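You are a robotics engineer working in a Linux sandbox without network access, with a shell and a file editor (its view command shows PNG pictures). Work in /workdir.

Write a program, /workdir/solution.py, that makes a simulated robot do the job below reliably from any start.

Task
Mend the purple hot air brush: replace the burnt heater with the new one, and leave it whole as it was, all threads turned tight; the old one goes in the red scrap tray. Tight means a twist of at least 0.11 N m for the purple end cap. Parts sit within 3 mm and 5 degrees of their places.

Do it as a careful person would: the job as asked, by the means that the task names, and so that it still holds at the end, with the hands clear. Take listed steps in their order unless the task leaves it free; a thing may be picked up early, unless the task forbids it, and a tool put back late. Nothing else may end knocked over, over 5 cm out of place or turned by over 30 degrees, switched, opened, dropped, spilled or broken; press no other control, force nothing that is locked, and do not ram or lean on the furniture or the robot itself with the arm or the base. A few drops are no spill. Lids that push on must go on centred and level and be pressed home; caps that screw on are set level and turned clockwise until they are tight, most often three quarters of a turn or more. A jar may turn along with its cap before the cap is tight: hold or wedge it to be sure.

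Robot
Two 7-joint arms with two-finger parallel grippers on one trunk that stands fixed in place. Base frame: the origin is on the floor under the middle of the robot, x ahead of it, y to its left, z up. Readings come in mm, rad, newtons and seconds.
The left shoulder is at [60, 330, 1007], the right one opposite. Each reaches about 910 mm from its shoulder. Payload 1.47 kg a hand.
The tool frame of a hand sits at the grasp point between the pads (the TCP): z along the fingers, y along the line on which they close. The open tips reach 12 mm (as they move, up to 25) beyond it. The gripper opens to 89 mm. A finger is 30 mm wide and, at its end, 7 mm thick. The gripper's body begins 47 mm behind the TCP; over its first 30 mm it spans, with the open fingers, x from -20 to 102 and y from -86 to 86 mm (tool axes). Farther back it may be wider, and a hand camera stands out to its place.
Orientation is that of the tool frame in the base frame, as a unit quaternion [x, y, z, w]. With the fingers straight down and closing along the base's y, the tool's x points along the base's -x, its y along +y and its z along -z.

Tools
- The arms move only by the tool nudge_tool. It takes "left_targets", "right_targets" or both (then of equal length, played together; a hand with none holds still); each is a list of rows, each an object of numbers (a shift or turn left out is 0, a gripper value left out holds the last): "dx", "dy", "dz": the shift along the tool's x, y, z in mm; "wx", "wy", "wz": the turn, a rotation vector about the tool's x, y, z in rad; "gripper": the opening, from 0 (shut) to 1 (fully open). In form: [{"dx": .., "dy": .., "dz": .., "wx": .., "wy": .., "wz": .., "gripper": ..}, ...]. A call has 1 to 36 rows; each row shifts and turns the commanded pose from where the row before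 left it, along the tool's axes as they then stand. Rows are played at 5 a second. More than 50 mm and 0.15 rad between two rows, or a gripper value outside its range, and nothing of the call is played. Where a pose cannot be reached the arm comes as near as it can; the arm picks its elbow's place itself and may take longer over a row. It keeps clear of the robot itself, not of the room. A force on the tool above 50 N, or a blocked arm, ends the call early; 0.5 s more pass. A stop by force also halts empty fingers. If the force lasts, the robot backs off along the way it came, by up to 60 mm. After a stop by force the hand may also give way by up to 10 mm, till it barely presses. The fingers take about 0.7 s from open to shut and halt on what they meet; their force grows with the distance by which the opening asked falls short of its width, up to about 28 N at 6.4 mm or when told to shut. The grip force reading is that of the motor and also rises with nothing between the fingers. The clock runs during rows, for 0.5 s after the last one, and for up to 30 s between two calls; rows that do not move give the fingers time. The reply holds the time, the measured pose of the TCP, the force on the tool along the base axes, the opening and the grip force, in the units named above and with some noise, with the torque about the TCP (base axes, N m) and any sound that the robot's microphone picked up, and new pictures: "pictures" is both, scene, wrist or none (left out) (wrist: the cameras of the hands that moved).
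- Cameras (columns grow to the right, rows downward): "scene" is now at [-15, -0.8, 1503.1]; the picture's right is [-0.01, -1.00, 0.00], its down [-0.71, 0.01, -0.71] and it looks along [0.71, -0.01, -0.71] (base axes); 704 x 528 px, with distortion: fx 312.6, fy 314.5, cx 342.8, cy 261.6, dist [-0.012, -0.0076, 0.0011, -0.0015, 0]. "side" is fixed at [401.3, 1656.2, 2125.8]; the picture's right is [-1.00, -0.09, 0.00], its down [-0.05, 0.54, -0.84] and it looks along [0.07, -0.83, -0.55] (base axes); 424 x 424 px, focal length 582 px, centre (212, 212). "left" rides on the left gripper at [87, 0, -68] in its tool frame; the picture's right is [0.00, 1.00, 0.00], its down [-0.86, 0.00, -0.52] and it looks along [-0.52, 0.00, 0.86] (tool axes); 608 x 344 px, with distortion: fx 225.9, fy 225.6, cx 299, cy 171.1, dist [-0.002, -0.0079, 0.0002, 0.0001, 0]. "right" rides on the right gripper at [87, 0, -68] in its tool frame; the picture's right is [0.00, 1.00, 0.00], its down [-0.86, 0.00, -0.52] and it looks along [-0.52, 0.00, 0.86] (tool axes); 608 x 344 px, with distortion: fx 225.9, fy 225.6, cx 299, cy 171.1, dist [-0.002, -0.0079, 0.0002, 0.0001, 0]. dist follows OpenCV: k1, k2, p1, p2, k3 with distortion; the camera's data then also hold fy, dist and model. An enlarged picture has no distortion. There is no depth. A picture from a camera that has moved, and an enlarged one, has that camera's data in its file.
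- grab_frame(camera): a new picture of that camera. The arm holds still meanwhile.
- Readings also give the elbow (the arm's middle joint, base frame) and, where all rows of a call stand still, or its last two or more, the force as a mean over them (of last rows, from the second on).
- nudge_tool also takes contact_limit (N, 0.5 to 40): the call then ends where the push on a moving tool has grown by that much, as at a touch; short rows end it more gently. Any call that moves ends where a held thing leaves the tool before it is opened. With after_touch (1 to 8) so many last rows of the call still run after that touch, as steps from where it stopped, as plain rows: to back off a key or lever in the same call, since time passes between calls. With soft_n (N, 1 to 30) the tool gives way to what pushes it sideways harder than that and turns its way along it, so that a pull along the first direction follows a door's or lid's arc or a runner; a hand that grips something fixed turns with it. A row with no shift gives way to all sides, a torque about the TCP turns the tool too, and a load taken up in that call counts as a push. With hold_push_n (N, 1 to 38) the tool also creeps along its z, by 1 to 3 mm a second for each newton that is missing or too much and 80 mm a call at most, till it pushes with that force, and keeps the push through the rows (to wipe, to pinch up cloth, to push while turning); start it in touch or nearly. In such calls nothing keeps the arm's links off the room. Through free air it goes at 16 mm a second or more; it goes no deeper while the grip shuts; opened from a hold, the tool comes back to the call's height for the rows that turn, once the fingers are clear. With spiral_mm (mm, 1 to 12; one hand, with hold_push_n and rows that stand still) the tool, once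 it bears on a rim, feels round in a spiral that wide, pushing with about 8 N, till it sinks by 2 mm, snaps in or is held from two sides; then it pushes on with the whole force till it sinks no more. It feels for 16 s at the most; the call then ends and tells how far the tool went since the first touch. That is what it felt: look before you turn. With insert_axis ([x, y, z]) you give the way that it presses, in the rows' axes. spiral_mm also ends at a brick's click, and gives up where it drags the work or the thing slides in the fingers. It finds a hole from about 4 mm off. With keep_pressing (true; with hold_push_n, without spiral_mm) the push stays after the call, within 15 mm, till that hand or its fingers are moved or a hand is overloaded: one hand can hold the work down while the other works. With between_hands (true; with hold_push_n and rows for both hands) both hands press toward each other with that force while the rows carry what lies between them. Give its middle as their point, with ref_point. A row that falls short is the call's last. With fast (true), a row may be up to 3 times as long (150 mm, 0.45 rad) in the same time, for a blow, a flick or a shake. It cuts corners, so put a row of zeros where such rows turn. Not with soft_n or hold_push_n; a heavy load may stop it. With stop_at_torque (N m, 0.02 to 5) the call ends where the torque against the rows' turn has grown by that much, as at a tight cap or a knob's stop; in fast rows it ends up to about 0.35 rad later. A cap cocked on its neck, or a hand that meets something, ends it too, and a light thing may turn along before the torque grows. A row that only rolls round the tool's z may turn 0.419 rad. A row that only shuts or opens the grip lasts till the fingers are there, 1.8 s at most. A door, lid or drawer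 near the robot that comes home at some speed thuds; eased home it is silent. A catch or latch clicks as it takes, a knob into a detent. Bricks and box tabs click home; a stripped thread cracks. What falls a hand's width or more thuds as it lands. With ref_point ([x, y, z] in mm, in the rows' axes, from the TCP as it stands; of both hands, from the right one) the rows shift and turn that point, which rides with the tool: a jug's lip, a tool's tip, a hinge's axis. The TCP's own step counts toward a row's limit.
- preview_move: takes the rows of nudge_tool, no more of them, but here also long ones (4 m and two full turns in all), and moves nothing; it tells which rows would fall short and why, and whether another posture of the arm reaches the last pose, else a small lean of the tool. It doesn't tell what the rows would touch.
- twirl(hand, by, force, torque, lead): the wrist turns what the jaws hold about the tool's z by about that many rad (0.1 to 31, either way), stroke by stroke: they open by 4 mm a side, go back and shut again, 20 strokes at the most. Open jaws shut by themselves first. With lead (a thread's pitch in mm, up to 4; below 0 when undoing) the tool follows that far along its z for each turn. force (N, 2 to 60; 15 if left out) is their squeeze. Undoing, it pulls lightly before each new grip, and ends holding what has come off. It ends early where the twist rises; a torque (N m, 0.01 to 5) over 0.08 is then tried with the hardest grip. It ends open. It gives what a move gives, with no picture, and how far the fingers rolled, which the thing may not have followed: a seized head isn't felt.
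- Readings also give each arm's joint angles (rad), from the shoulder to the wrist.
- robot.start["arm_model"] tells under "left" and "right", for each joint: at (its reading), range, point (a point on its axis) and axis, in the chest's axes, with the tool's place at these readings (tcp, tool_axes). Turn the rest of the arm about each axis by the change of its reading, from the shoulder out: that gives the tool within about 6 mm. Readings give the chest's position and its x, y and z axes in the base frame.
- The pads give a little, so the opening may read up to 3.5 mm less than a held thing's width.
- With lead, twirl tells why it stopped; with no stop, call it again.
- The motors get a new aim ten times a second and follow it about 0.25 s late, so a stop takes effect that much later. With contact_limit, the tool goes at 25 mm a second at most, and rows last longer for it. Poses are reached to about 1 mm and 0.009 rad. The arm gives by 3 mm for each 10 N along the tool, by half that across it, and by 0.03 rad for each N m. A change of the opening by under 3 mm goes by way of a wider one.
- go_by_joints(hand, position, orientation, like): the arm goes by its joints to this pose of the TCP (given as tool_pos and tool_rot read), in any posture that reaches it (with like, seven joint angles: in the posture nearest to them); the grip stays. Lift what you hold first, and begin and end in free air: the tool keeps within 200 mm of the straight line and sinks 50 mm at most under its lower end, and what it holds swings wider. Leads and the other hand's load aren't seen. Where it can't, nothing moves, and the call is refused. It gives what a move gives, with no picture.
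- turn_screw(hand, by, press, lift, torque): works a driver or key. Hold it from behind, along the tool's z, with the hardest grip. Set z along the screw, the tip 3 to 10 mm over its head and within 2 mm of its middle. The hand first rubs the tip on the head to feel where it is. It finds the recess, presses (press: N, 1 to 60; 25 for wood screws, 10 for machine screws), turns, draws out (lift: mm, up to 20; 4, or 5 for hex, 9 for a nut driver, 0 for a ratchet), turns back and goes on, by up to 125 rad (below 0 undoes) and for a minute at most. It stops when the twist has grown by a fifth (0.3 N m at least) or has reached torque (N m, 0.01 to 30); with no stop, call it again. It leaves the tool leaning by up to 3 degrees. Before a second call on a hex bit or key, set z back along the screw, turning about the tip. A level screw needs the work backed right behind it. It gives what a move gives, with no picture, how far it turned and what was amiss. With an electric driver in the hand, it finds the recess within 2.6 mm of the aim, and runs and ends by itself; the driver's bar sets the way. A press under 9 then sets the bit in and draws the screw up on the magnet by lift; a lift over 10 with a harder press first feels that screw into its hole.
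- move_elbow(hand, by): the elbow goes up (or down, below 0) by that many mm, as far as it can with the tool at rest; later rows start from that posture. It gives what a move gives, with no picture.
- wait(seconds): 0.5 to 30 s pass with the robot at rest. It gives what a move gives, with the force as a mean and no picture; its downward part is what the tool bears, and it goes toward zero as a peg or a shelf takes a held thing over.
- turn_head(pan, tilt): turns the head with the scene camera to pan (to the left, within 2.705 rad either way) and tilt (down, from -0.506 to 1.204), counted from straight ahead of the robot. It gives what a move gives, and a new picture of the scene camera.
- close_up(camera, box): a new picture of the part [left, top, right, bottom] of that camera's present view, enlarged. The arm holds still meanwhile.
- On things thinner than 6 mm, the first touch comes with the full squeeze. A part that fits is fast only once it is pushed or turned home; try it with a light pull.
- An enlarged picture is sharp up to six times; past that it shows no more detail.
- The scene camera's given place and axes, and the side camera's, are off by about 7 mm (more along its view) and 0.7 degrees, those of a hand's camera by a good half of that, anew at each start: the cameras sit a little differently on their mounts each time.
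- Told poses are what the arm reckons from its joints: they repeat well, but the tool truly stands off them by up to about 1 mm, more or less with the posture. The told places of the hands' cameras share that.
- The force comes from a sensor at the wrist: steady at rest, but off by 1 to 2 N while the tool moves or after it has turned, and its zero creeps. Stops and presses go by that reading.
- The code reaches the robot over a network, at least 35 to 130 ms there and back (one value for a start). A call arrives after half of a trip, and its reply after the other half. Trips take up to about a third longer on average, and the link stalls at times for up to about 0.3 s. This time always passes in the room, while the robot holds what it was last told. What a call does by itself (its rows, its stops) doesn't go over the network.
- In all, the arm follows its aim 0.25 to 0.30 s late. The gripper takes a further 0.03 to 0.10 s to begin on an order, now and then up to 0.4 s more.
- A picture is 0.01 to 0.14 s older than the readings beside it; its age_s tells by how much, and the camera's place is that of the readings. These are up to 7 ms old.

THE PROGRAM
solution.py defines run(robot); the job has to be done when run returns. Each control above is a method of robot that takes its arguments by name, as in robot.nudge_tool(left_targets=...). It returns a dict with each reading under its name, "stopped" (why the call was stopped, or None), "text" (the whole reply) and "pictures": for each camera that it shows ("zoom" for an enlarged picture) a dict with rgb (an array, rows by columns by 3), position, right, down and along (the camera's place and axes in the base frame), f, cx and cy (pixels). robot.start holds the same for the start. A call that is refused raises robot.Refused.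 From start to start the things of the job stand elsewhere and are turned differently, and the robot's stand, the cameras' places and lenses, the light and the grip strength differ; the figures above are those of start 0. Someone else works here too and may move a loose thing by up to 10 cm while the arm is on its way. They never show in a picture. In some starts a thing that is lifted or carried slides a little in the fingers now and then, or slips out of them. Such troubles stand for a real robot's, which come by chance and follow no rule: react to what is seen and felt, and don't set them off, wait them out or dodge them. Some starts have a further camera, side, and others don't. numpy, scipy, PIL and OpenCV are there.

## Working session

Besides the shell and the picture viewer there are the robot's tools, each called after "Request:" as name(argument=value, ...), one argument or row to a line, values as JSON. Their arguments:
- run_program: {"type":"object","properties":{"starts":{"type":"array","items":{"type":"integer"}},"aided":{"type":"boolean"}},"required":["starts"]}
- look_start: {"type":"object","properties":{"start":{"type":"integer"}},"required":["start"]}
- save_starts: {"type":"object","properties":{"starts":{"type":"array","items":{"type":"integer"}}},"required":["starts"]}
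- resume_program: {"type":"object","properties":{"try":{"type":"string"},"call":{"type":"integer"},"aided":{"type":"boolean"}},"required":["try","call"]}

Start 0 reads:
time_s: 0.0
left_tool_pos: [339.5, 195.4, 1205.3]
left_tool_rot: [0.0, 1.0, -0.001, 0.0]
left_contact_force: [0.0, 0.0, 0.0]
left_torque: [0.0, 0.0, 0.0]
left_gripper_width: 88.8
left_grasp_force: 0.0
left_joint angles: [1.164, -0.524, -0.438, 1.765, -0.222, 1.85, -2.424]
left_elbow: [39.1, 435.2, 1285.1]
right_tool_pos: [362.4, -148.1, 1188.2]
right_tool_rot: [0.0, 1.0, 0.0, 0.0]
right_contact_force: [0.0, 0.0, 0.0]
right_torque: [0.0, 0.0, 0.0]
right_gripper_width: 88.8
right_grasp_force: 0.1
right_joint angles: [1.114, -0.38, -0.41, 1.735, -0.152, 1.756, -2.44]
right_elbow: [51.0, -397.0, 1297.2]
chest position: [0.0, 0.2, 1007.1]
chest axes: [[1.0, -0.0002, 0.0], [0.0002, 1.0, 0.0], [0.0, 0.0, 1.0]]
head pan, tilt: [-0.01, 0.787]
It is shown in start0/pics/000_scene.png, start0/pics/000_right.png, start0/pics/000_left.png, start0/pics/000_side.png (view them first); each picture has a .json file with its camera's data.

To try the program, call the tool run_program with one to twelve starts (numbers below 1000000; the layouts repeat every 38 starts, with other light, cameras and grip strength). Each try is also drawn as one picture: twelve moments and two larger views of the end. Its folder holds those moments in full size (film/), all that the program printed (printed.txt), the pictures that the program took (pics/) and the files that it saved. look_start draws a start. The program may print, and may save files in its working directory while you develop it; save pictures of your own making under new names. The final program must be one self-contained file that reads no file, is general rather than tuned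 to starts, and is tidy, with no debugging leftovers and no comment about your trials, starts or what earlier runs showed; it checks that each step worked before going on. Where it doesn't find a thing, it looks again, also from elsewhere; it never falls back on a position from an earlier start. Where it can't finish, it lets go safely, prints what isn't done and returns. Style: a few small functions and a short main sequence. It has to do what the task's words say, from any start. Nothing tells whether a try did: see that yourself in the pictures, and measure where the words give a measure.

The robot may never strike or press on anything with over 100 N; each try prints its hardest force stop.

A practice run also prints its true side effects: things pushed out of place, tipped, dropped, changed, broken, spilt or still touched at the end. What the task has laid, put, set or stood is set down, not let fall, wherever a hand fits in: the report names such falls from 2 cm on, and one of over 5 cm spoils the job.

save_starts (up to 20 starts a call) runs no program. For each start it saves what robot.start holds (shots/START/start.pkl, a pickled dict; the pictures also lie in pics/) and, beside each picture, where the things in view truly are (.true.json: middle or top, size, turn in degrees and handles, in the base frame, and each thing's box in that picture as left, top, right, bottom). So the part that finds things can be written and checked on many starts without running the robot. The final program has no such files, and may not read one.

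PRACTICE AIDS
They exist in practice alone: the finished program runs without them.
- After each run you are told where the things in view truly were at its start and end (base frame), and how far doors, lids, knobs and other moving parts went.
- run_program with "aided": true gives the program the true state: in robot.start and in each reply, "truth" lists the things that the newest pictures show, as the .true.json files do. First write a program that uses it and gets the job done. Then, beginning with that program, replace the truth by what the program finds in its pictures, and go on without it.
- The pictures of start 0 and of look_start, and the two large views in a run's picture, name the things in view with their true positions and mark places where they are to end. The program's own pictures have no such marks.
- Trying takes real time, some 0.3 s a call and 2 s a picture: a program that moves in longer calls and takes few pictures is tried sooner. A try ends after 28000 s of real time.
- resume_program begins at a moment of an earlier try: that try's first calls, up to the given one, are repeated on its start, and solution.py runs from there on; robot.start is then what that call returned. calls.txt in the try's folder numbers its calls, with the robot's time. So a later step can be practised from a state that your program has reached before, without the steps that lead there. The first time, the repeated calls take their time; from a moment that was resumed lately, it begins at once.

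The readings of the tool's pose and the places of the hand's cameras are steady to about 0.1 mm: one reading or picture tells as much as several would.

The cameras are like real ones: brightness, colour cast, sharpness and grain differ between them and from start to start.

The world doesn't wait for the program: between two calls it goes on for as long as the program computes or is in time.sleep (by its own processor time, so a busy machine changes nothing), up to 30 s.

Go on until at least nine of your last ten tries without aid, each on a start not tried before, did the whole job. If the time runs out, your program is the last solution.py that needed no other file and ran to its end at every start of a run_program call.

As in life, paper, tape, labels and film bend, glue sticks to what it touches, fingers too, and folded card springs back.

```bash
cd /workdir; ls -laR . | head -60; for f in start0/pics/*.json; do echo $f; cat $f; echo; done; nproc; free -g; python3 -c "import cv2, scipy, numpy; print(cv2.__version__, scipy.__version__, numpy.__version__)"; pip list 2>/dev/null
```

```text
.:
total 16
drwxr-xr-x  4 agent agent 4096 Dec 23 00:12 .
drwxr-xr-x 22 root  root  4096 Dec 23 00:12 ..
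drwxr-xr-x  2 agent agent 4096 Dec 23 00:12 pics
drwxr-xr-x  3 agent agent 4096 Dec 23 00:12 start0

./pics:
total 8
drwxr-xr-x 2 agent agent 4096 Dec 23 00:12 .
drwxr-xr-x 4 agent agent 4096 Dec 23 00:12 ..

./start0:
total 12
drwxr-xr-x 3 agent agent 4096 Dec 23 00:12 .
drwxr-xr-x 4 agent agent 4096 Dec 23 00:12 ..
drwxr-xr-x 2 agent agent 4096 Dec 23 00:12 pics

./start0/pics:
total 1204
drwxr-xr-x 2 agent agent   4096 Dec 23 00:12 .
drwxr-xr-x 3 agent agent   4096 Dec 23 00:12 ..
-rw-r--r-- 1 agent agent    269 Jan  1  1970 000_left.json
-rw-r--r-- 1 agent agent 289971 Jan  1  1970 000_left.png
-rw-r--r-- 1 agent agent    267 Jan  1  1970 000_right.json
-rw-r--r-- 1 agent agent 232005 Jan  1  1970 000_right.png
-rw-r--r-- 1 agent agent    274 Jan  1  1970 000_scene.json
-rw-r--r-- 1 agent agent 426499 Jan  1  1970 000_scene.png
-rw-r--r-- 1 agent agent    196 Jan  1  1970 000_side.json
-rw-r--r-- 1 agent agent 250378 Jan  1  1970 000_side.png
start0/pics/000_left.json
{"position": [253.0, 194.9, 1272.0], "right": [-0.0001, 1.0, -0.0004], "down": [0.856, 0.0003, 0.517], "along": [0.517, -0.0003, -0.856], "f": 225.9, "cx": 299.0, "cy": 171.1, "fy": 225.6, "dist": [-0.002, -0.0079, 0.0002, 0.0001, 0], "model": "radial", "age_s": 0.115}
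start0/pics/000_right.json
{"position": [275.9, -147.9, 1256.0], "right": [0.0003, 1.0, 0.0001], "down": [0.856, -0.0003, 0.517], "along": [0.517, -0.0, -0.8559], "f": 225.9, "cx": 299.0, "cy": 171.1, "fy": 225.6, "dist": [-0.002, -0.0079, 0.0002, 0.0001, 0], "model": "radial", "age_s": 0.129}
start0/pics/000_scene.json
{"position": [-15.0, -0.8, 1503.1], "right": [-0.0101, -0.9999, 0.0], "down": [-0.7082, 0.0072, -0.706], "along": [0.7059, -0.0071, -0.7083], "f": 312.6, "cx": 342.8, "cy": 261.6, "fy": 314.5, "dist": [-0.012, -0.0076, 0.0011, -0.0015, 0], "model": "radial", "age_s": 0.119}
start0/pics/000_side.json
{"position": [401.3, 1656.2, 2125.8], "right": [-0.9963, -0.0858, 0.0], "down": [-0.0468, 0.544, -0.8378], "along": [0.0719, -0.8347, -0.546], "f": 582.5, "cx": 212.0, "cy": 212.0, "age_s": 0.122}
2
               total        used        free      shared  buff/cache   available
Mem:               3           0           3           0           0           3
Swap:              0           0           0
4.12.0 1.16.1 2.3.5
```

View /workdir/start0/pics/000_scene.png

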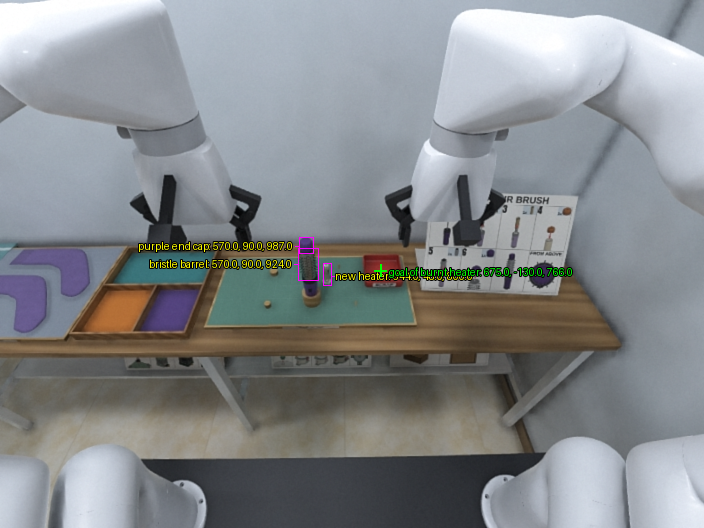

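View /workdir/start0/pics/000_right.png

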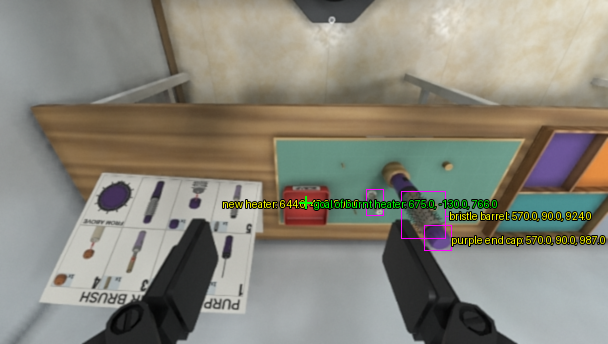

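View /workdir/start0/pics/000_left.png

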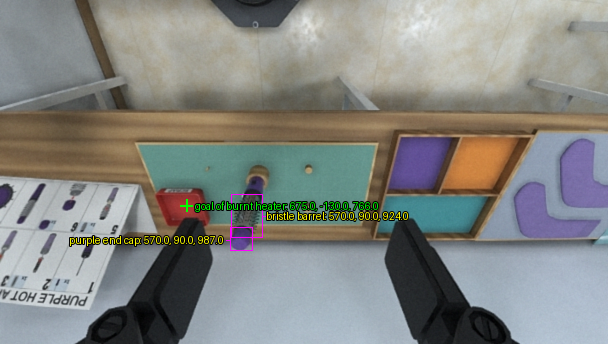

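View /workdir/start0/pics/000_side.png

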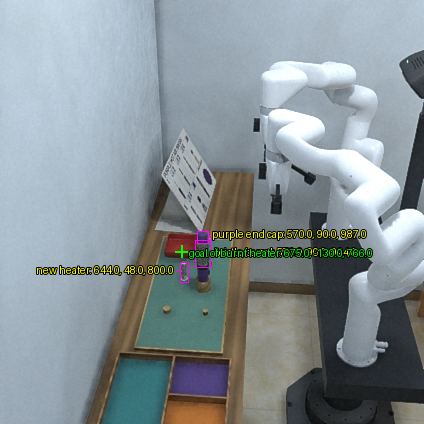

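Request:
save_starts(
  starts=[0,1,2,3,4,5,6,7,8,9,10,11,12,13,14,15,16,17,18,19],
)

```text
shots/0: start.pkl, pics/000_scene.true.json, pics/000_right.true.json, pics/000_left.true.json, pics/000_side.true.json
shots/1: start.pkl, pics/000_scene.true.json, pics/000_right.true.json, pics/000_left.true.json, pics/000_side.true.json
shots/2: start.pkl, pics/000_scene.true.json, pics/000_right.true.json, pics/000_left.true.json, pics/000_side.true.json
shots/3: start.pkl, pics/000_scene.true.json, pics/000_right.true.json, pics/000_left.true.json, pics/000_side.true.json
shots/4: start.pkl, pics/000_scene.true.json, pics/000_right.true.json, pics/000_left.true.json, pics/000_side.true.json
shots/5: start.pkl, pics/000_scene.true.json, pics/000_right.true.json, pics/000_left.true.json, pics/000_side.true.json
shots/6: start.pkl, pics/000_scene.true.json, pics/000_right.true.json, pics/000_left.true.json, pics/000_side.true.json
shots/7: start.pkl, pics/000_scene.true.json, pics/000_right.true.json, pics/000_left.true.json, pics/000_side.true.json
shots/8: start.pkl, pics/000_scene.true.json, pics/000_right.true.json, pics/000_left.true.json, pics/000_side.true.json
shots/9: start.pkl, pics/000_scene.true.json, pics/000_right.true.json, pics/000_left.true.json, pics/000_side.true.json
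shots/10: start.pkl, pics/000_scene.true.json, pics/000_right.true.json, pics/000_left.true.json, pics/000_side.true.json
shots/11: start.pkl, pics/000_scene.true.json, pics/000_right.true.json, pics/000_left.true.json, pics/000_side.true.json
shots/12: start.pkl, pics/000_scene.true.json, pics/000_right.true.json, pics/000_left.true.json, pics/000_side.true.json
shots/13: start.pkl, pics/000_scene.true.json, pics/000_right.true.json, pics/000_left.true.json, pics/000_side.true.json
shots/14: start.pkl, pics/000_scene.true.json, pics/000_right.true.json, pics/000_left.true.json, pics/000_side.true.json
shots/15: start.pkl, pics/000_scene.true.json, pics/000_right.true.json, pics/000_left.true.json, pics/000_side.true.json
shots/16: start.pkl, pics/000_scene.true.json, pics/000_right.true.json, pics/000_left.true.json, pics/000_side.true.json
shots/17: start.pkl, pics/000_scene.true.json, pics/000_right.true.json, pics/000_left.true.json, pics/000_side.true.json
shots/18: start.pkl, pics/000_scene.true.json, pics/000_right.true.json, pics/000_left.true.json, pics/000_side.true.json
shots/19: start.pkl, pics/000_scene.true.json, pics/000_right.true.json, pics/000_left.true.json, pics/000_side.true.json
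```

```bash
cd /workdir; cat > solution.py <<'EOF'
import numpy as np
def run(robot):
    s = robot.start
    for k,v in s.items():
        if k!='pictures': print(k, v)
    print([m for m in dir(robot) if not m.startswith('_')])
    r = robot.close_up(camera='scene', box=[250,225,370,315])
    print(r['text']); print({k:v for k,v in r['pictures']['zoom'].items() if k!='rgb'}, r['pictures']['zoom']['rgb'].shape)
    robot.nudge_tool(right_targets=[dict(dy=-40,dx=10)]*6, pictures='both')
    robot.close_up(camera='scene', box=[410,180,590,305])
    robot.close_up(camera='scene', box=[410,190,510,250])
    robot.close_up(camera='scene', box=[490,190,590,250])
    robot.close_up(camera='scene', box=[410,240,510,300])
    robot.close_up(camera='scene', box=[490,240,590,300])
EOF
```

```text
(no output)
```

Request:
run_program(
  starts=[0],
  aided=true,
)

```text
start 0: the program ran to its end; ended at 3 s after 7 calls; force stops 0; side effects: none; picture: runs/002_start0/film.png
truly, at the start (base frame, mm): bristle barrel middle [570.0, 90.0, 924.0], turned -90.0 degrees; new heater middle [644.0, 48.0, 800.0], turned 112.0 degrees; purple end cap middle [570.0, 90.0, 987.0], turned -90.0 degrees; scrap top [675.0, -130.0, 766.0], turned -90.0 degrees
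truly, at the end (base frame, mm): bristle barrel middle [570.0, 90.0, 924.0], turned -90.0 degrees; new heater middle [644.0, 48.0, 800.0], turned 112.0 degrees; purple end cap middle [570.0, 90.0, 987.0], turned -90.0 degrees; scrap top [675.0, -130.0, 766.0], turned -90.0 degrees
 [[1.0, -0.0002, 0.0], [0.0002, 1.0, 0.0], [0.0, 0.0, 1.0]]
head pan, tilt [-0.01, 0.787]
truth [{'name': 'bristle barrel', 'centre': [570.0, 90.0, 924.0], 'size': [47.0, 47.0, 100.0], 'yaw': -90.0, 'tilt': 0, 'foot_top_z': [874.0, 974.0]}, {'name': 'new heater', 'centre': [644.0, 48.0, 800.0], 'size': [27.0, 26.0, 76.0], 'yaw': 112.0, 'tilt': 0, 'foot_top_z': [762.0, 838.0]}, {'name': 'purple end cap', 'centre': [570.0, 90.0, 987.0], 'size': [34.0, 34.0, 25.0], 'yaw': -90.0, 'tilt': 0, 'foot_top_z': [974.0, 999.0]}, {'name': 'scrap', 'top': [675.0, -130.0, 766.0], 'size': [114.0, 114.0], 'yaw': -90.0}]
arm_model {'left': {'at': [1.16448, -0.5229, -0.43738, 1.7654, -0.22131, 1.85022, -2.42356], 'range': [[-3.05433, 3.05433], [-2.02458, 2.05949], [-3.05433, 3.05433], [-0.05236, 3.15905], [-3.05433, 3.05433], [-1.65806, 3.10669], [-3.05433, 3.05433]], 'point': [[60.0, 330.0, 0.0], [60.0, 330.0, 0.0], [2.2, 464.4, 253.8], [38.9, 435.4, 277.6], [282.4, 245.5, 444.9], [282.4, 245.5, 444.9], [339.6, 195.5, 348.0]], 'axis': [[0.0, 0.0, -1.0], [0.9186, 0.3952, 0.0], [0.1974, -0.4588, -0.8664], [0.6872, 0.695, -0.2115], [-0.7241, 0.6318, -0.2764], [0.6576, 0.7534, -0.0006], [-0.0001, 0.0009, 1.0]], 'slides': [False, False, False, False, False, False, False], 'tcp': [339.7, 195.3, 198.2], 'tool_axes': [[-1.0, -0.0004, -0.0001], [-0.0004, 1.0, -0.0009], [0.0001, -0.0009, -1.0]]}, 'right': {'at': [1.11422, -0.37996, -0.4105, 1.73556, -0.15149, 1.7551, -2.43927], 'range': [[-3.05433, 3.05433], [-2.02458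, 2.05949], [-3.05433, 3.05433], [-0.05236, 3.15905], [-3.05433, 3.05433], [-1.65806, 3.10669], [-3.05433, 3.05433]], 'point': [[60.0, -330.0, 0.0], [60.0, -330.0, 0.0], [12.1, -427.5, 272.1], [50.6, -396.6, 290.0], [304.5, -197.1, 428.0], [304.5, -197.1, 428.0], [362.5, -148.1, 331.0]], 'axis': [[0.0, 0.0, 1.0], [-0.8975, 0.4409, 0.0], [-0.1635, -0.3329, 0.9287], [-0.6596, 0.7369, 0.148], [0.7505, 0.635, 0.1831], [-0.6459, 0.7635, -0.0004], [0.0001, -0.0004, -1.0]], 'slides': [False, False, False, False, False, False, False], 'tcp': [362.5, -148.1, 181.2], 'tool_axes': [[-1.0, 0.0002, -0.0001], [0.0002, 1.0, -0.0004], [0.0001, -0.0004, -1.0]]}}
['Refused', 'start']
5.86 times; it has an f, cx and cy of its own
{'position': array([-1.5000e+01, -8.0000e-01,  1.5031e+03]), 'right': array([-0.0099, -1.    ,  0.    ]), 'down': array([-0.7082,  0.007 , -0.7059]), 'along': array([ 0.7059, -0.007 , -0.7083]), 'f': 1831.7, 'cx': 543.9, 'cy': 213.7, 'age_s': 0.122} (525, 704, 3)
```

```bash
cd /workdir; ls -R runs | head -50; cat runs/002_start0/calls.txt; head -c 2500 runs/002_start0/printed.txt; for i in $(seq 0 19); do echo; echo $i; cat shots/$i/pics/000_scene.true.json | tr -d '\n ' ; done; ls shots/0/pics pics
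```

```text
runs:
002_start0

runs/002_start0:
calls.txt
film
film.png
pics
printed.txt
solution.py

runs/002_start0/film:
00_0s.png
01_0s.png
02_0s.png
03_3s.png
04_3s.png
05_3s.png
06_3s.png
07_3s.png
08_3s.png
09_3s.png
10_3s.png
11_3s.png

runs/002_start0/pics:
000_left.json
000_left.png
000_right.json
000_right.png
000_scene.json
000_scene.png
000_side.json
000_side.png
001_zoom.json
001_zoom.png
002_right.json
002_right.png
002_scene.json
002_scene.png
003_zoom.json
003_zoom.png
004_zoom.json
004_zoom.png
005_zoom.json
005_zoom.png
006_zoom.json
006_zoom.png
007_zoom.json
007_zoom.png
1 0.1 s close_up
2 2.7 s nudge_tool
3 2.8 s close_up
4 2.9 s close_up
5 2.9 s close_up
6 3.0 s close_up
7 3.1 s close_up
stopped None
text time_s: 0.0
left_tool_pos: [339.5, 195.4, 1205.3]
left_tool_rot: [0.0, 1.0, -0.001, 0.0]
left_contact_force: [0.0, 0.0, 0.0]
left_torque: [0.0, 0.0, 0.0]
left_gripper_width: 88.8
left_grasp_force: 0.0
left_joint angles: [1.164, -0.524, -0.438, 1.765, -0.222, 1.85, -2.424]
left_elbow: [39.1, 435.2, 1285.1]
right_tool_pos: [362.4, -148.1, 1188.2]
right_tool_rot: [0.0, 1.0, 0.0, 0.0]
right_contact_force: [0.0, 0.0, 0.0]
right_torque: [0.0, 0.0, 0.0]
right_gripper_width: 88.8
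right_grasp_force: 0.1
right_joint angles: [1.114, -0.38, -0.41, 1.735, -0.152, 1.756, -2.44]
right_elbow: [51.0, -397.0, 1297.2]
chest position: [0.0, 0.2, 1007.1]
chest axes: [[1.0, -0.0002, 0.0], [0.0002, 1.0, 0.0], [0.0, 0.0, 1.0]]
head pan, tilt: [-0.01, 0.787]
time_s 0.0
left_tool_pos [339.5, 195.4, 1205.3]
left_tool_rot [0.0, 1.0, -0.001, 0.0]
left_contact_force [0.0, 0.0, 0.0]
left_torque [0.0, 0.0, 0.0]
left_gripper_width 88.8
left_grasp_force 0.0
left_joint angles [1.164, -0.524, -0.438, 1.765, -0.222, 1.85, -2.424]
left_elbow [39.1, 435.2, 1285.1]
right_tool_pos [362.4, -148.1, 1188.2]
right_tool_rot [0.0, 1.0, 0.0, 0.0]
right_contact_force [0.0, 0.0, 0.0]
right_torque [0.0, 0.0, 0.0]
right_gripper_width 88.8
right_grasp_force 0.1
right_joint angles [1.114, -0.38, -0.41, 1.735, -0.152, 1.756, -2.44]
right_elbow [51.0, -397.0, 1297.2]
chest position [0.0, 0.2, 1007.1]
chest axes [[1.0, -0.0002, 0.0], [0.0002, 1.0, 0.0], [0.0, 0.0, 1.0]]
head pan, tilt [-0.01, 0.787]
truth [{'name': 'bristle barrel', 'centre': [570.0, 90.0, 924.0], 'size': [47.0, 47.0, 100.0], 'yaw': -90.0, 'tilt': 0, 'foot_top_z': [874.0, 974.0]}, {'name': 'new heater', 'centre': [644.0, 48.0, 800.0], 'size': [27.0, 26.0, 76.0], 'yaw': 112.0, 'tilt': 0, 'foot_top_z': [762.0, 838.0]}, {'name': 'purple end cap', 'centre': [570.0, 90.0, 987.0], 'size': [34.0, 34.0, 25.0], 'yaw': -90.0, 'tilt': 0, 'foot_top_z': [974.0, 999.0]}, {'name': 'scrap', 'top': [675.0, -130.0, 766.0], 'size': [114.0, 114.0], 'yaw': -90.0}]
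arm_model {'left': {'at': [1.16448, -0.5229, -0.43738, 1.7654, -0.22131, 1.85022, -2.42356], 'range': [[-3.05433, 3.05433], [-2.02458, 2.05949], [-3.05433, 3.05433], [-0.05236, 3.15905], [-3.05433, 3.05433], [-1.65806, 3.10669], [-3.05433, 3.05433]], 'point': [[60.0, 330.0, 0.0], [60.0, 330.0, 0.0], [2.2, 464.4, 253.8], [38.9, 435.4, 277.6], [282.4, 245.5, 444.9], [282.4, 245.5, 444.9], [339.6, 195.5, 348.0]], 'axis': [[0.0, 0.0, -1.0], [0.9186, 0.3952, 0.0], [0.1974, -0.4588, -0.8664], [
0
{"time_s":0.0,"things":[{"name":"bristlebarrel","centre":[570.0,90.0,924.0],"size":[47.0,47.0,100.0],"yaw":-90.0,"tilt":0,"foot_top_z":[874.0,974.0],"box":[298,248,318,280]},{"name":"newheater","centre":[644.0,48.0,800.0],"size":[27.0,26.0,76.0],"yaw":112.0,"tilt":0,"foot_top_z":[762.0,838.0],"box":[323,263,331,285]},{"name":"purpleendcap","centre":[570.0,90.0,987.0],"size":[34.0,34.0,25.0],"yaw":-90.0,"tilt":0,"foot_top_z":[974.0,999.0],"box":[299,237,313,253]},{"name":"scrap","top":[675.0,-130.0,766.0],"size":[114.0,114.0],"yaw":-90.0}]}
1
{"time_s":0.0,"things":[{"name":"bristlebarrel","centre":[620.0,140.0,924.0],"size":[47.0,47.0,100.0],"yaw":-90.0,"tilt":0,"foot_top_z":[874.0,974.0],"box":[313,221,333,255]},{"name":"newheater","centre":[557.0,11.0,800.0],"size":[27.0,26.0,76.0],"yaw":168.0,"tilt":0,"foot_top_z":[762.0,838.0],"box":[363,279,373,303]},{"name":"purpleendcap","centre":[620.0,140.0,987.0],"size":[34.0,34.0,25.0],"yaw":-90.0,"tilt":0,"foot_top_z":[974.0,999.0],"box":[316,210,330,225]},{"name":"scrap","top":[725.0,-80.0,766.0],"size":[114.0,114.0],"yaw":-90.0}]}
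2
{"time_s":0.0,"things":[{"name":"bristlebarrel","centre":[620.0,90.0,924.0],"size":[47.0,47.0,100.0],"yaw":-90.0,"tilt":0,"foot_top_z":[874.0,974.0],"box":[264,209,290,249]},{"name":"newheater","centre":[570.0,8.0,800.0],"size":[27.0,26.0,76.0],"yaw":-144.0,"tilt":0,"foot_top_z":[762.0,838.0],"box":[313,265,324,292]},{"name":"purpleendcap","centre":[620.0,90.0,987.0],"size":[34.0,34.0,25.0],"yaw":-90.0,"tilt":0,"foot_top_z":[974.0,999.0],"box":[264,198,281,217]},{"name":"scrap","top":[671.0,-98.0,766.0],"size":[114.0,114.0],"yaw":-7.0}]}
3
{"time_s":0.0,"things":[{"name":"bristlebarrel","centre":[620.0,40.0,924.0],"size":[47.0,47.0,100.0],"yaw":-90.0,"tilt":0,"foot_top_z":[874.0,974.0],"box":[271,231,293,262]},{"name":"newheater","centre":[604.0,-32.0,800.0],"size":[27.0,26.0,76.0],"yaw":-106.0,"tilt":0,"foot_top_z":[762.0,838.0],"box":[308,264,318,286]},{"name":"purpleendcap","centre":[620.0,40.0,987.0],"size":[34.0,34.0,25.0],"yaw":-90.0,"tilt":0,"foot_top_z":[974.0,999.0],"box":[272,220,287,235]},{"name":"scrap","top":[725.0,-180.0,766.0],"size":[114.0,114.0],"yaw":-90.0}]}
4
{"time_s":0.0,"things":[{"name":"bristlebarrel","centre":[620.0,140.0,924.0],"size":[47.0,47.0,100.0],"yaw":-90.0,"tilt":0,"foot_top_z":[874.0,974.0],"box":[313,219,336,259]},{"name":"newheater","centre":[588.0,-36.0,800.0],"size":[27.0,26.0,76.0],"yaw":-5.0,"tilt":0,"foot_top_z":[762.0,838.0],"box":[389,281,402,308]},{"name":"purpleendcap","centre":[620.0,140.0,987.0],"size":[34.0,34.0,25.0],"yaw":-90.0,"tilt":0,"foot_top_z":[974.0,999.0],"box":[315,207,332,225]},{"name":"scrap","top":[725.0,-80.0,766.0],"size":[114.0,114.0],"yaw":-90.0}]}
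5
{"time_s":0.0,"things":[{"name":"bristlebarrel","centre":[570.0,140.0,924.0],"size":[47.0,47.0,100.0],"yaw":-90.0,"tilt":0,"foot_top_z":[874.0,974.0],"box":[258,218,285,258]},{"name":"newheater","centre":[619.0,209.0,800.0],"size":[27.0,26.0,76.0],"yaw":-84.0,"tilt":0,"foot_top_z":[762.0,838.0],"box":[246,247,260,273]},{"name":"purpleendcap","centre":[570.0,140.0,987.0],"size":[34.0,34.0,25.0],"yaw":-90.0,"tilt":0,"foot_top_z":[974.0,999.0],"box":[258,206,276,225]},{"name":"scrap","top":[602.0,-42.0,766.0],"size":[114.0,114.0],"yaw":-155.0}]}
6
{"time_s":0.0,"things":[{"name":"bristlebarrel","centre":[570.0,40.0,924.0],"size":[47.0,47.0,100.0],"yaw":-90.0,"tilt":0,"foot_top_z":[874.0,974.0],"box":[252,229,279,267]},{"name":"newheater","centre":[595.0,-29.0,800.0],"size":[27.0,26.0,76.0],"yaw":-136.0,"tilt":0,"foot_top_z":[762.0,838.0],"box":[294,257,305,282]},{"name":"purpleendcap","centre":[570.0,40.0,987.0],"size":[34.0,34.0,25.0],"yaw":-90.0,"tilt":0,"foot_top_z":[974.0,999.0],"box":[253,218,269,237]},{"name":"scrap","top":[580.0,-184.0,766.0],"size":[114.0,114.0],"yaw":160.0}]}
7
{"time_s":0.0,"things":[{"name":"bristlebarrel","centre":[570.0,90.0,924.0],"size":[47.0,47.0,100.0],"yaw":-90.0,"tilt":0,"foot_top_z":[874.0,974.0],"box":[291,225,313,260]},{"name":"newheater","centre":[495.0,146.0,800.0],"size":[27.0,26.0,76.0],"yaw":102.0,"tilt":0,"foot_top_z":[762.0,838.0],"box":[279,283,292,307]},{"name":"purpleendcap","centre":[570.0,90.0,987.0],"size":[34.0,34.0,25.0],"yaw":-90.0,"tilt":0,"foot_top_z":[974.0,999.0],"box":[293,215,307,231]},{"name":"scrap","top":[624.0,-101.0,766.0],"size":[114.0,114.0],"yaw":92.0},{"name":"purplebrushhandle","centre":[569.0,90.0,872.0],"size":[43.0,45.0,220.0],"yaw":-90.0,"tilt":0,"foot_top_z":[762.0,982.0],"box":[296,252,313,277]}]}
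8
{"time_s":0.0,"things":[{"name":"bristlebarrel","centre":[570.0,40.0,924.0],"size":[47.0,47.0,100.0],"yaw":-90.0,"tilt":0,"foot_top_z":[874.0,974.0],"box":[282,241,306,278]},{"name":"newheater","centre":[620.0,9.0,800.0],"size":[27.0,26.0,76.0],"yaw":-170.0,"tilt":0,"foot_top_z":[762.0,838.0],"box":[306,266,317,290]},{"name":"purpleendcap","centre":[570.0,40.0,987.0],"size":[34.0,34.0,25.0],"yaw":-90.0,"tilt":0,"foot_top_z":[974.0,999.0],"box":[283,231,299,248]},{"name":"scrap","top":[675.0,-180.0,766.0],"size":[114.0,114.0],"yaw":-90.0}]}
9
{"time_s":0.0,"things":[{"name":"bristlebarrel","centre":[570.0,140.0,924.0],"size":[47.0,47.0,100.0],"yaw":-90.0,"tilt":0,"foot_top_z":[874.0,974.0],"box":[248,259,275,298]},{"name":"newheater","centre":[579.0,-75.0,800.0],"size":[27.0,26.0,76.0],"yaw":-23.0,"tilt":0,"foot_top_z":[762.0,838.0],"box":[349,293,358,318]},{"name":"purpleendcap","centre":[570.0,140.0,987.0],"size":[34.0,34.0,25.0],"yaw":-90.0,"tilt":0,"foot_top_z":[974.0,999.0],"box":[248,249,266,267]},{"name":"scrap","top":[675.0,-80.0,766.0],"size":[114.0,114.0],"yaw":-90.0}]}
10
{"time_s":0.0,"things":[{"name":"bristlebarrel","centre":[520.0,90.0,924.0],"size":[47.0,47.0,100.0],"yaw":-90.0,"tilt":0,"foot_top_z":[874.0,974.0],"box":[302,207,324,242]},{"name":"newheater","centre":[363.0,-8.0,759.0],"size":[27.0,26.0,76.0],"yaw":-73.0,"tilt":96,"foot_top_z":[739.0,780.0],"box":[347,298,358,330]},{"name":"purpleendcap","centre":[520.0,90.0,987.0],"size":[34.0,34.0,25.0],"yaw":-90.0,"tilt":0,"foot_top_z":[974.0,999.0],"box":[303,194,320,212]},{"name":"scrap","top":[625.0,-130.0,766.0],"size":[114.0,114.0],"yaw":-90.0},{"name":"purplebrushhandle","centre":[519.0,90.0,872.0],"size":[43.0,45.0,220.0],"yaw":-90.0,"tilt":0,"foot_top_z":[762.0,982.0],"box":[306,234,324,259]}]}
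11
{"time_s":0.0,"things":[{"name":"bristlebarrel","centre":[670.0,190.0,924.0],"size":[47.0,47.0,100.0],"yaw":-90.0,"tilt":0,"foot_top_z":[874.0,974.0],"box":[292,231,313,264]},{"name":"newheater","centre":[667.0,258.0,800.0],"size":[27.0,26.0,76.0],"yaw":-45.0,"tilt":0,"foot_top_z":[762.0,838.0],"box":[278,267,289,291]},{"name":"purpleendcap","centre":[670.0,190.0,987.0],"size":[34.0,34.0,25.0],"yaw":-90.0,"tilt":0,"foot_top_z":[974.0,999.0],"box":[293,218,308,234]},{"name":"scrap","top":[775.0,-30.0,766.0],"size":[114.0,114.0],"yaw":-90.0}]}
12
{"time_s":0.0,"things":[{"name":"bristlebarrel","centre":[620.0,190.0,924.0],"size":[47.0,47.0,100.0],"yaw":-90.0,"tilt":0,"foot_top_z":[874.0,974.0],"box":[261,207,288,247]},{"name":"newheater","centre":[546.0,-1.0,800.0],"size":[27.0,26.0,76.0],"yaw":136.0,"tilt":0,"foot_top_z":[762.0,838.0],"box":[352,275,364,302]},{"name":"purpleendcap","centre":[620.0,190.0,987.0],"size":[34.0,34.0,25.0],"yaw":-90.0,"tilt":0,"foot_top_z":[974.0,999.0],"box":[262,194,279,213]},{"name":"scrap","top":[665.0,10.0,766.0],"size":[114.0,114.0],"yaw":-140.0}]}
13
{"time_s":0.0,"things":[{"name":"bristlebarrel","centre":[670.0,90.0,924.0],"size":[47.0,47.0,100.0],"yaw":-90.0,"tilt":0,"foot_top_z":[874.0,974.0],"box":[253,215,278,252]},{"name":"newheater","centre":[717.0,37.0,800.0],"size":[27.0,26.0,76.0],"yaw":-121.0,"tilt":0,"foot_top_z":[762.0,838.0],"box":[287,242,299,266]},{"name":"purpleendcap","centre":[670.0,90.0,987.0],"size":[34.0,34.0,25.0],"yaw":-90.0,"tilt":0,"foot_top_z":[974.0,999.0],"box":[253,204,269,221]},{"name":"scrap","top":[687.0,-125.0,766.0],"size":[114.0,114.0],"yaw":131.0}]}
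14
{"time_s":0.0,"things":[{"name":"bristlebarrel","centre":[520.0,40.0,924.0],"size":[47.0,47.0,100.0],"yaw":-90.0,"tilt":0,"foot_top_z":[874.0,974.0],"box":[264,230,292,270]},{"name":"newheater","centre":[515.0,-35.0,800.0],"size":[27.0,26.0,76.0],"yaw":-158.0,"tilt":0,"foot_top_z":[762.0,838.0],"box":[312,269,323,296]},{"name":"purpleendcap","centre":[520.0,40.0,987.0],"size":[34.0,34.0,25.0],"yaw":-90.0,"tilt":0,"foot_top_z":[974.0,999.0],"box":[266,218,284,238]},{"name":"scrap","top":[625.0,-180.0,766.0],"size":[114.0,114.0],"yaw":-90.0},{"name":"purplebrushhandle","centre":[519.0,40.0,872.0],"size":[43.0,45.0,220.0],"yaw":-90.0,"tilt":0,"foot_top_z":[762.0,982.0],"box":[272,260,292,290]}]}
15
{"time_s":0.0,"things":[{"name":"bristlebarrel","centre":[670.0,140.0,924.0],"size":[47.0,47.0,100.0],"yaw":-90.0,"tilt":0,"foot_top_z":[874.0,974.0],"box":[272,216,296,252]},{"name":"newheater","centre":[597.0,107.0,800.0],"size":[27.0,26.0,76.0],"yaw":95.0,"tilt":0,"foot_top_z":[762.0,838.0],"box":[295,276,306,303]},{"name":"purpleendcap","centre":[670.0,140.0,987.0],"size":[34.0,34.0,25.0],"yaw":-90.0,"tilt":0,"foot_top_z":[974.0,999.0],"box":[273,203,290,221]},{"name":"scrap","top":[726.0,-54.0,766.0],"size":[114.0,114.0],"yaw":159.0}]}
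16
{"time_s":0.0,"things":[{"name":"bristlebarrel","centre":[520.0,90.0,924.0],"size":[47.0,47.0,100.0],"yaw":-90.0,"tilt":0,"foot_top_z":[874.0,974.0],"box":[320,226,341,262]},{"name":"newheater","centre":[544.0,157.0,800.0],"size":[27.0,26.0,76.0],"yaw":63.0,"tilt":0,"foot_top_z":[762.0,838.0],"box":[304,254,314,279]},{"name":"purpleendcap","centre":[520.0,90.0,987.0],"size":[34.0,34.0,25.0],"yaw":-90.0,"tilt":0,"foot_top_z":[974.0,999.0],"box":[322,214,337,232]},{"name":"scrap","top":[601.0,-35.0,766.0],"size":[114.0,114.0],"yaw":151.0}]}
17
{"time_s":0.0,"things":[{"name":"bristlebarrel","centre":[620.0,140.0,924.0],"size":[47.0,47.0,100.0],"yaw":-90.0,"tilt":0,"foot_top_z":[874.0,974.0],"box":[271,224,297,263]},{"name":"newheater","centre":[676.0,143.0,800.0],"size":[27.0,26.0,76.0],"yaw":-58.0,"tilt":0,"foot_top_z":[762.0,838.0]},{"name":"purpleendcap","centre":[620.0,140.0,987.0],"size":[34.0,34.0,25.0],"yaw":-90.0,"tilt":0,"foot_top_z":[974.0,999.0],"box":[273,211,290,230]},{"name":"scrap","top":[623.0,-61.0,766.0],"size":[114.0,114.0],"yaw":-79.0}]}
18
{"time_s":0.0,"things":[{"name":"bristlebarrel","centre":[570.0,90.0,924.0],"size":[47.0,47.0,100.0],"yaw":-90.0,"tilt":0,"foot_top_z":[874.0,974.0],"box":[283,242,306,274]},{"name":"newheater","centre":[589.0,22.0,800.0],"size":[27.0,26.0,76.0],"yaw":-138.0,"tilt":0,"foot_top_z":[762.0,838.0],"box":[318,271,327,293]},{"name":"purpleendcap","centre":[570.0,90.0,987.0],"size":[34.0,34.0,25.0],"yaw":-90.0,"tilt":0,"foot_top_z":[974.0,999.0],"box":[284,231,299,246]},{"name":"scrap","top":[675.0,-130.0,766.0],"size":[114.0,114.0],"yaw":-90.0},{"name":"purplebrushhandle","centre":[569.0,90.0,872.0],"size":[43.0,45.0,220.0],"yaw":-90.0,"tilt":0,"foot_top_z":[762.0,982.0],"box":[289,266,306,291]}]}
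19
{"time_s":0.0,"things":[{"name":"bristlebarrel","centre":[620.0,140.0,924.0],"size":[47.0,47.0,100.0],"yaw":-90.0,"tilt":0,"foot_top_z":[874.0,974.0],"box":[313,228,333,263]},{"name":"newheater","centre":[680.0,79.0,800.0],"size":[27.0,26.0,76.0],"yaw":-32.0,"tilt":0,"foot_top_z":[762.0,838.0],"box":[344,254,353,277]},{"name":"purpleendcap","centre":[620.0,140.0,987.0],"size":[34.0,34.0,25.0],"yaw":-90.0,"tilt":0,"foot_top_z":[974.0,999.0],"box":[314,217,330,233]},{"name":"scrap","top":[725.0,-80.0,766.0],"size":[114.0,114.0],"yaw":-90.0}]}pics:

shots/0/pics:
000_left.json
000_left.png
000_left.true.json
000_right.json
000_right.png
000_right.true.json
000_scene.json
000_scene.png
000_scene.true.json
000_side.json
000_side.png
000_side.true.json
```

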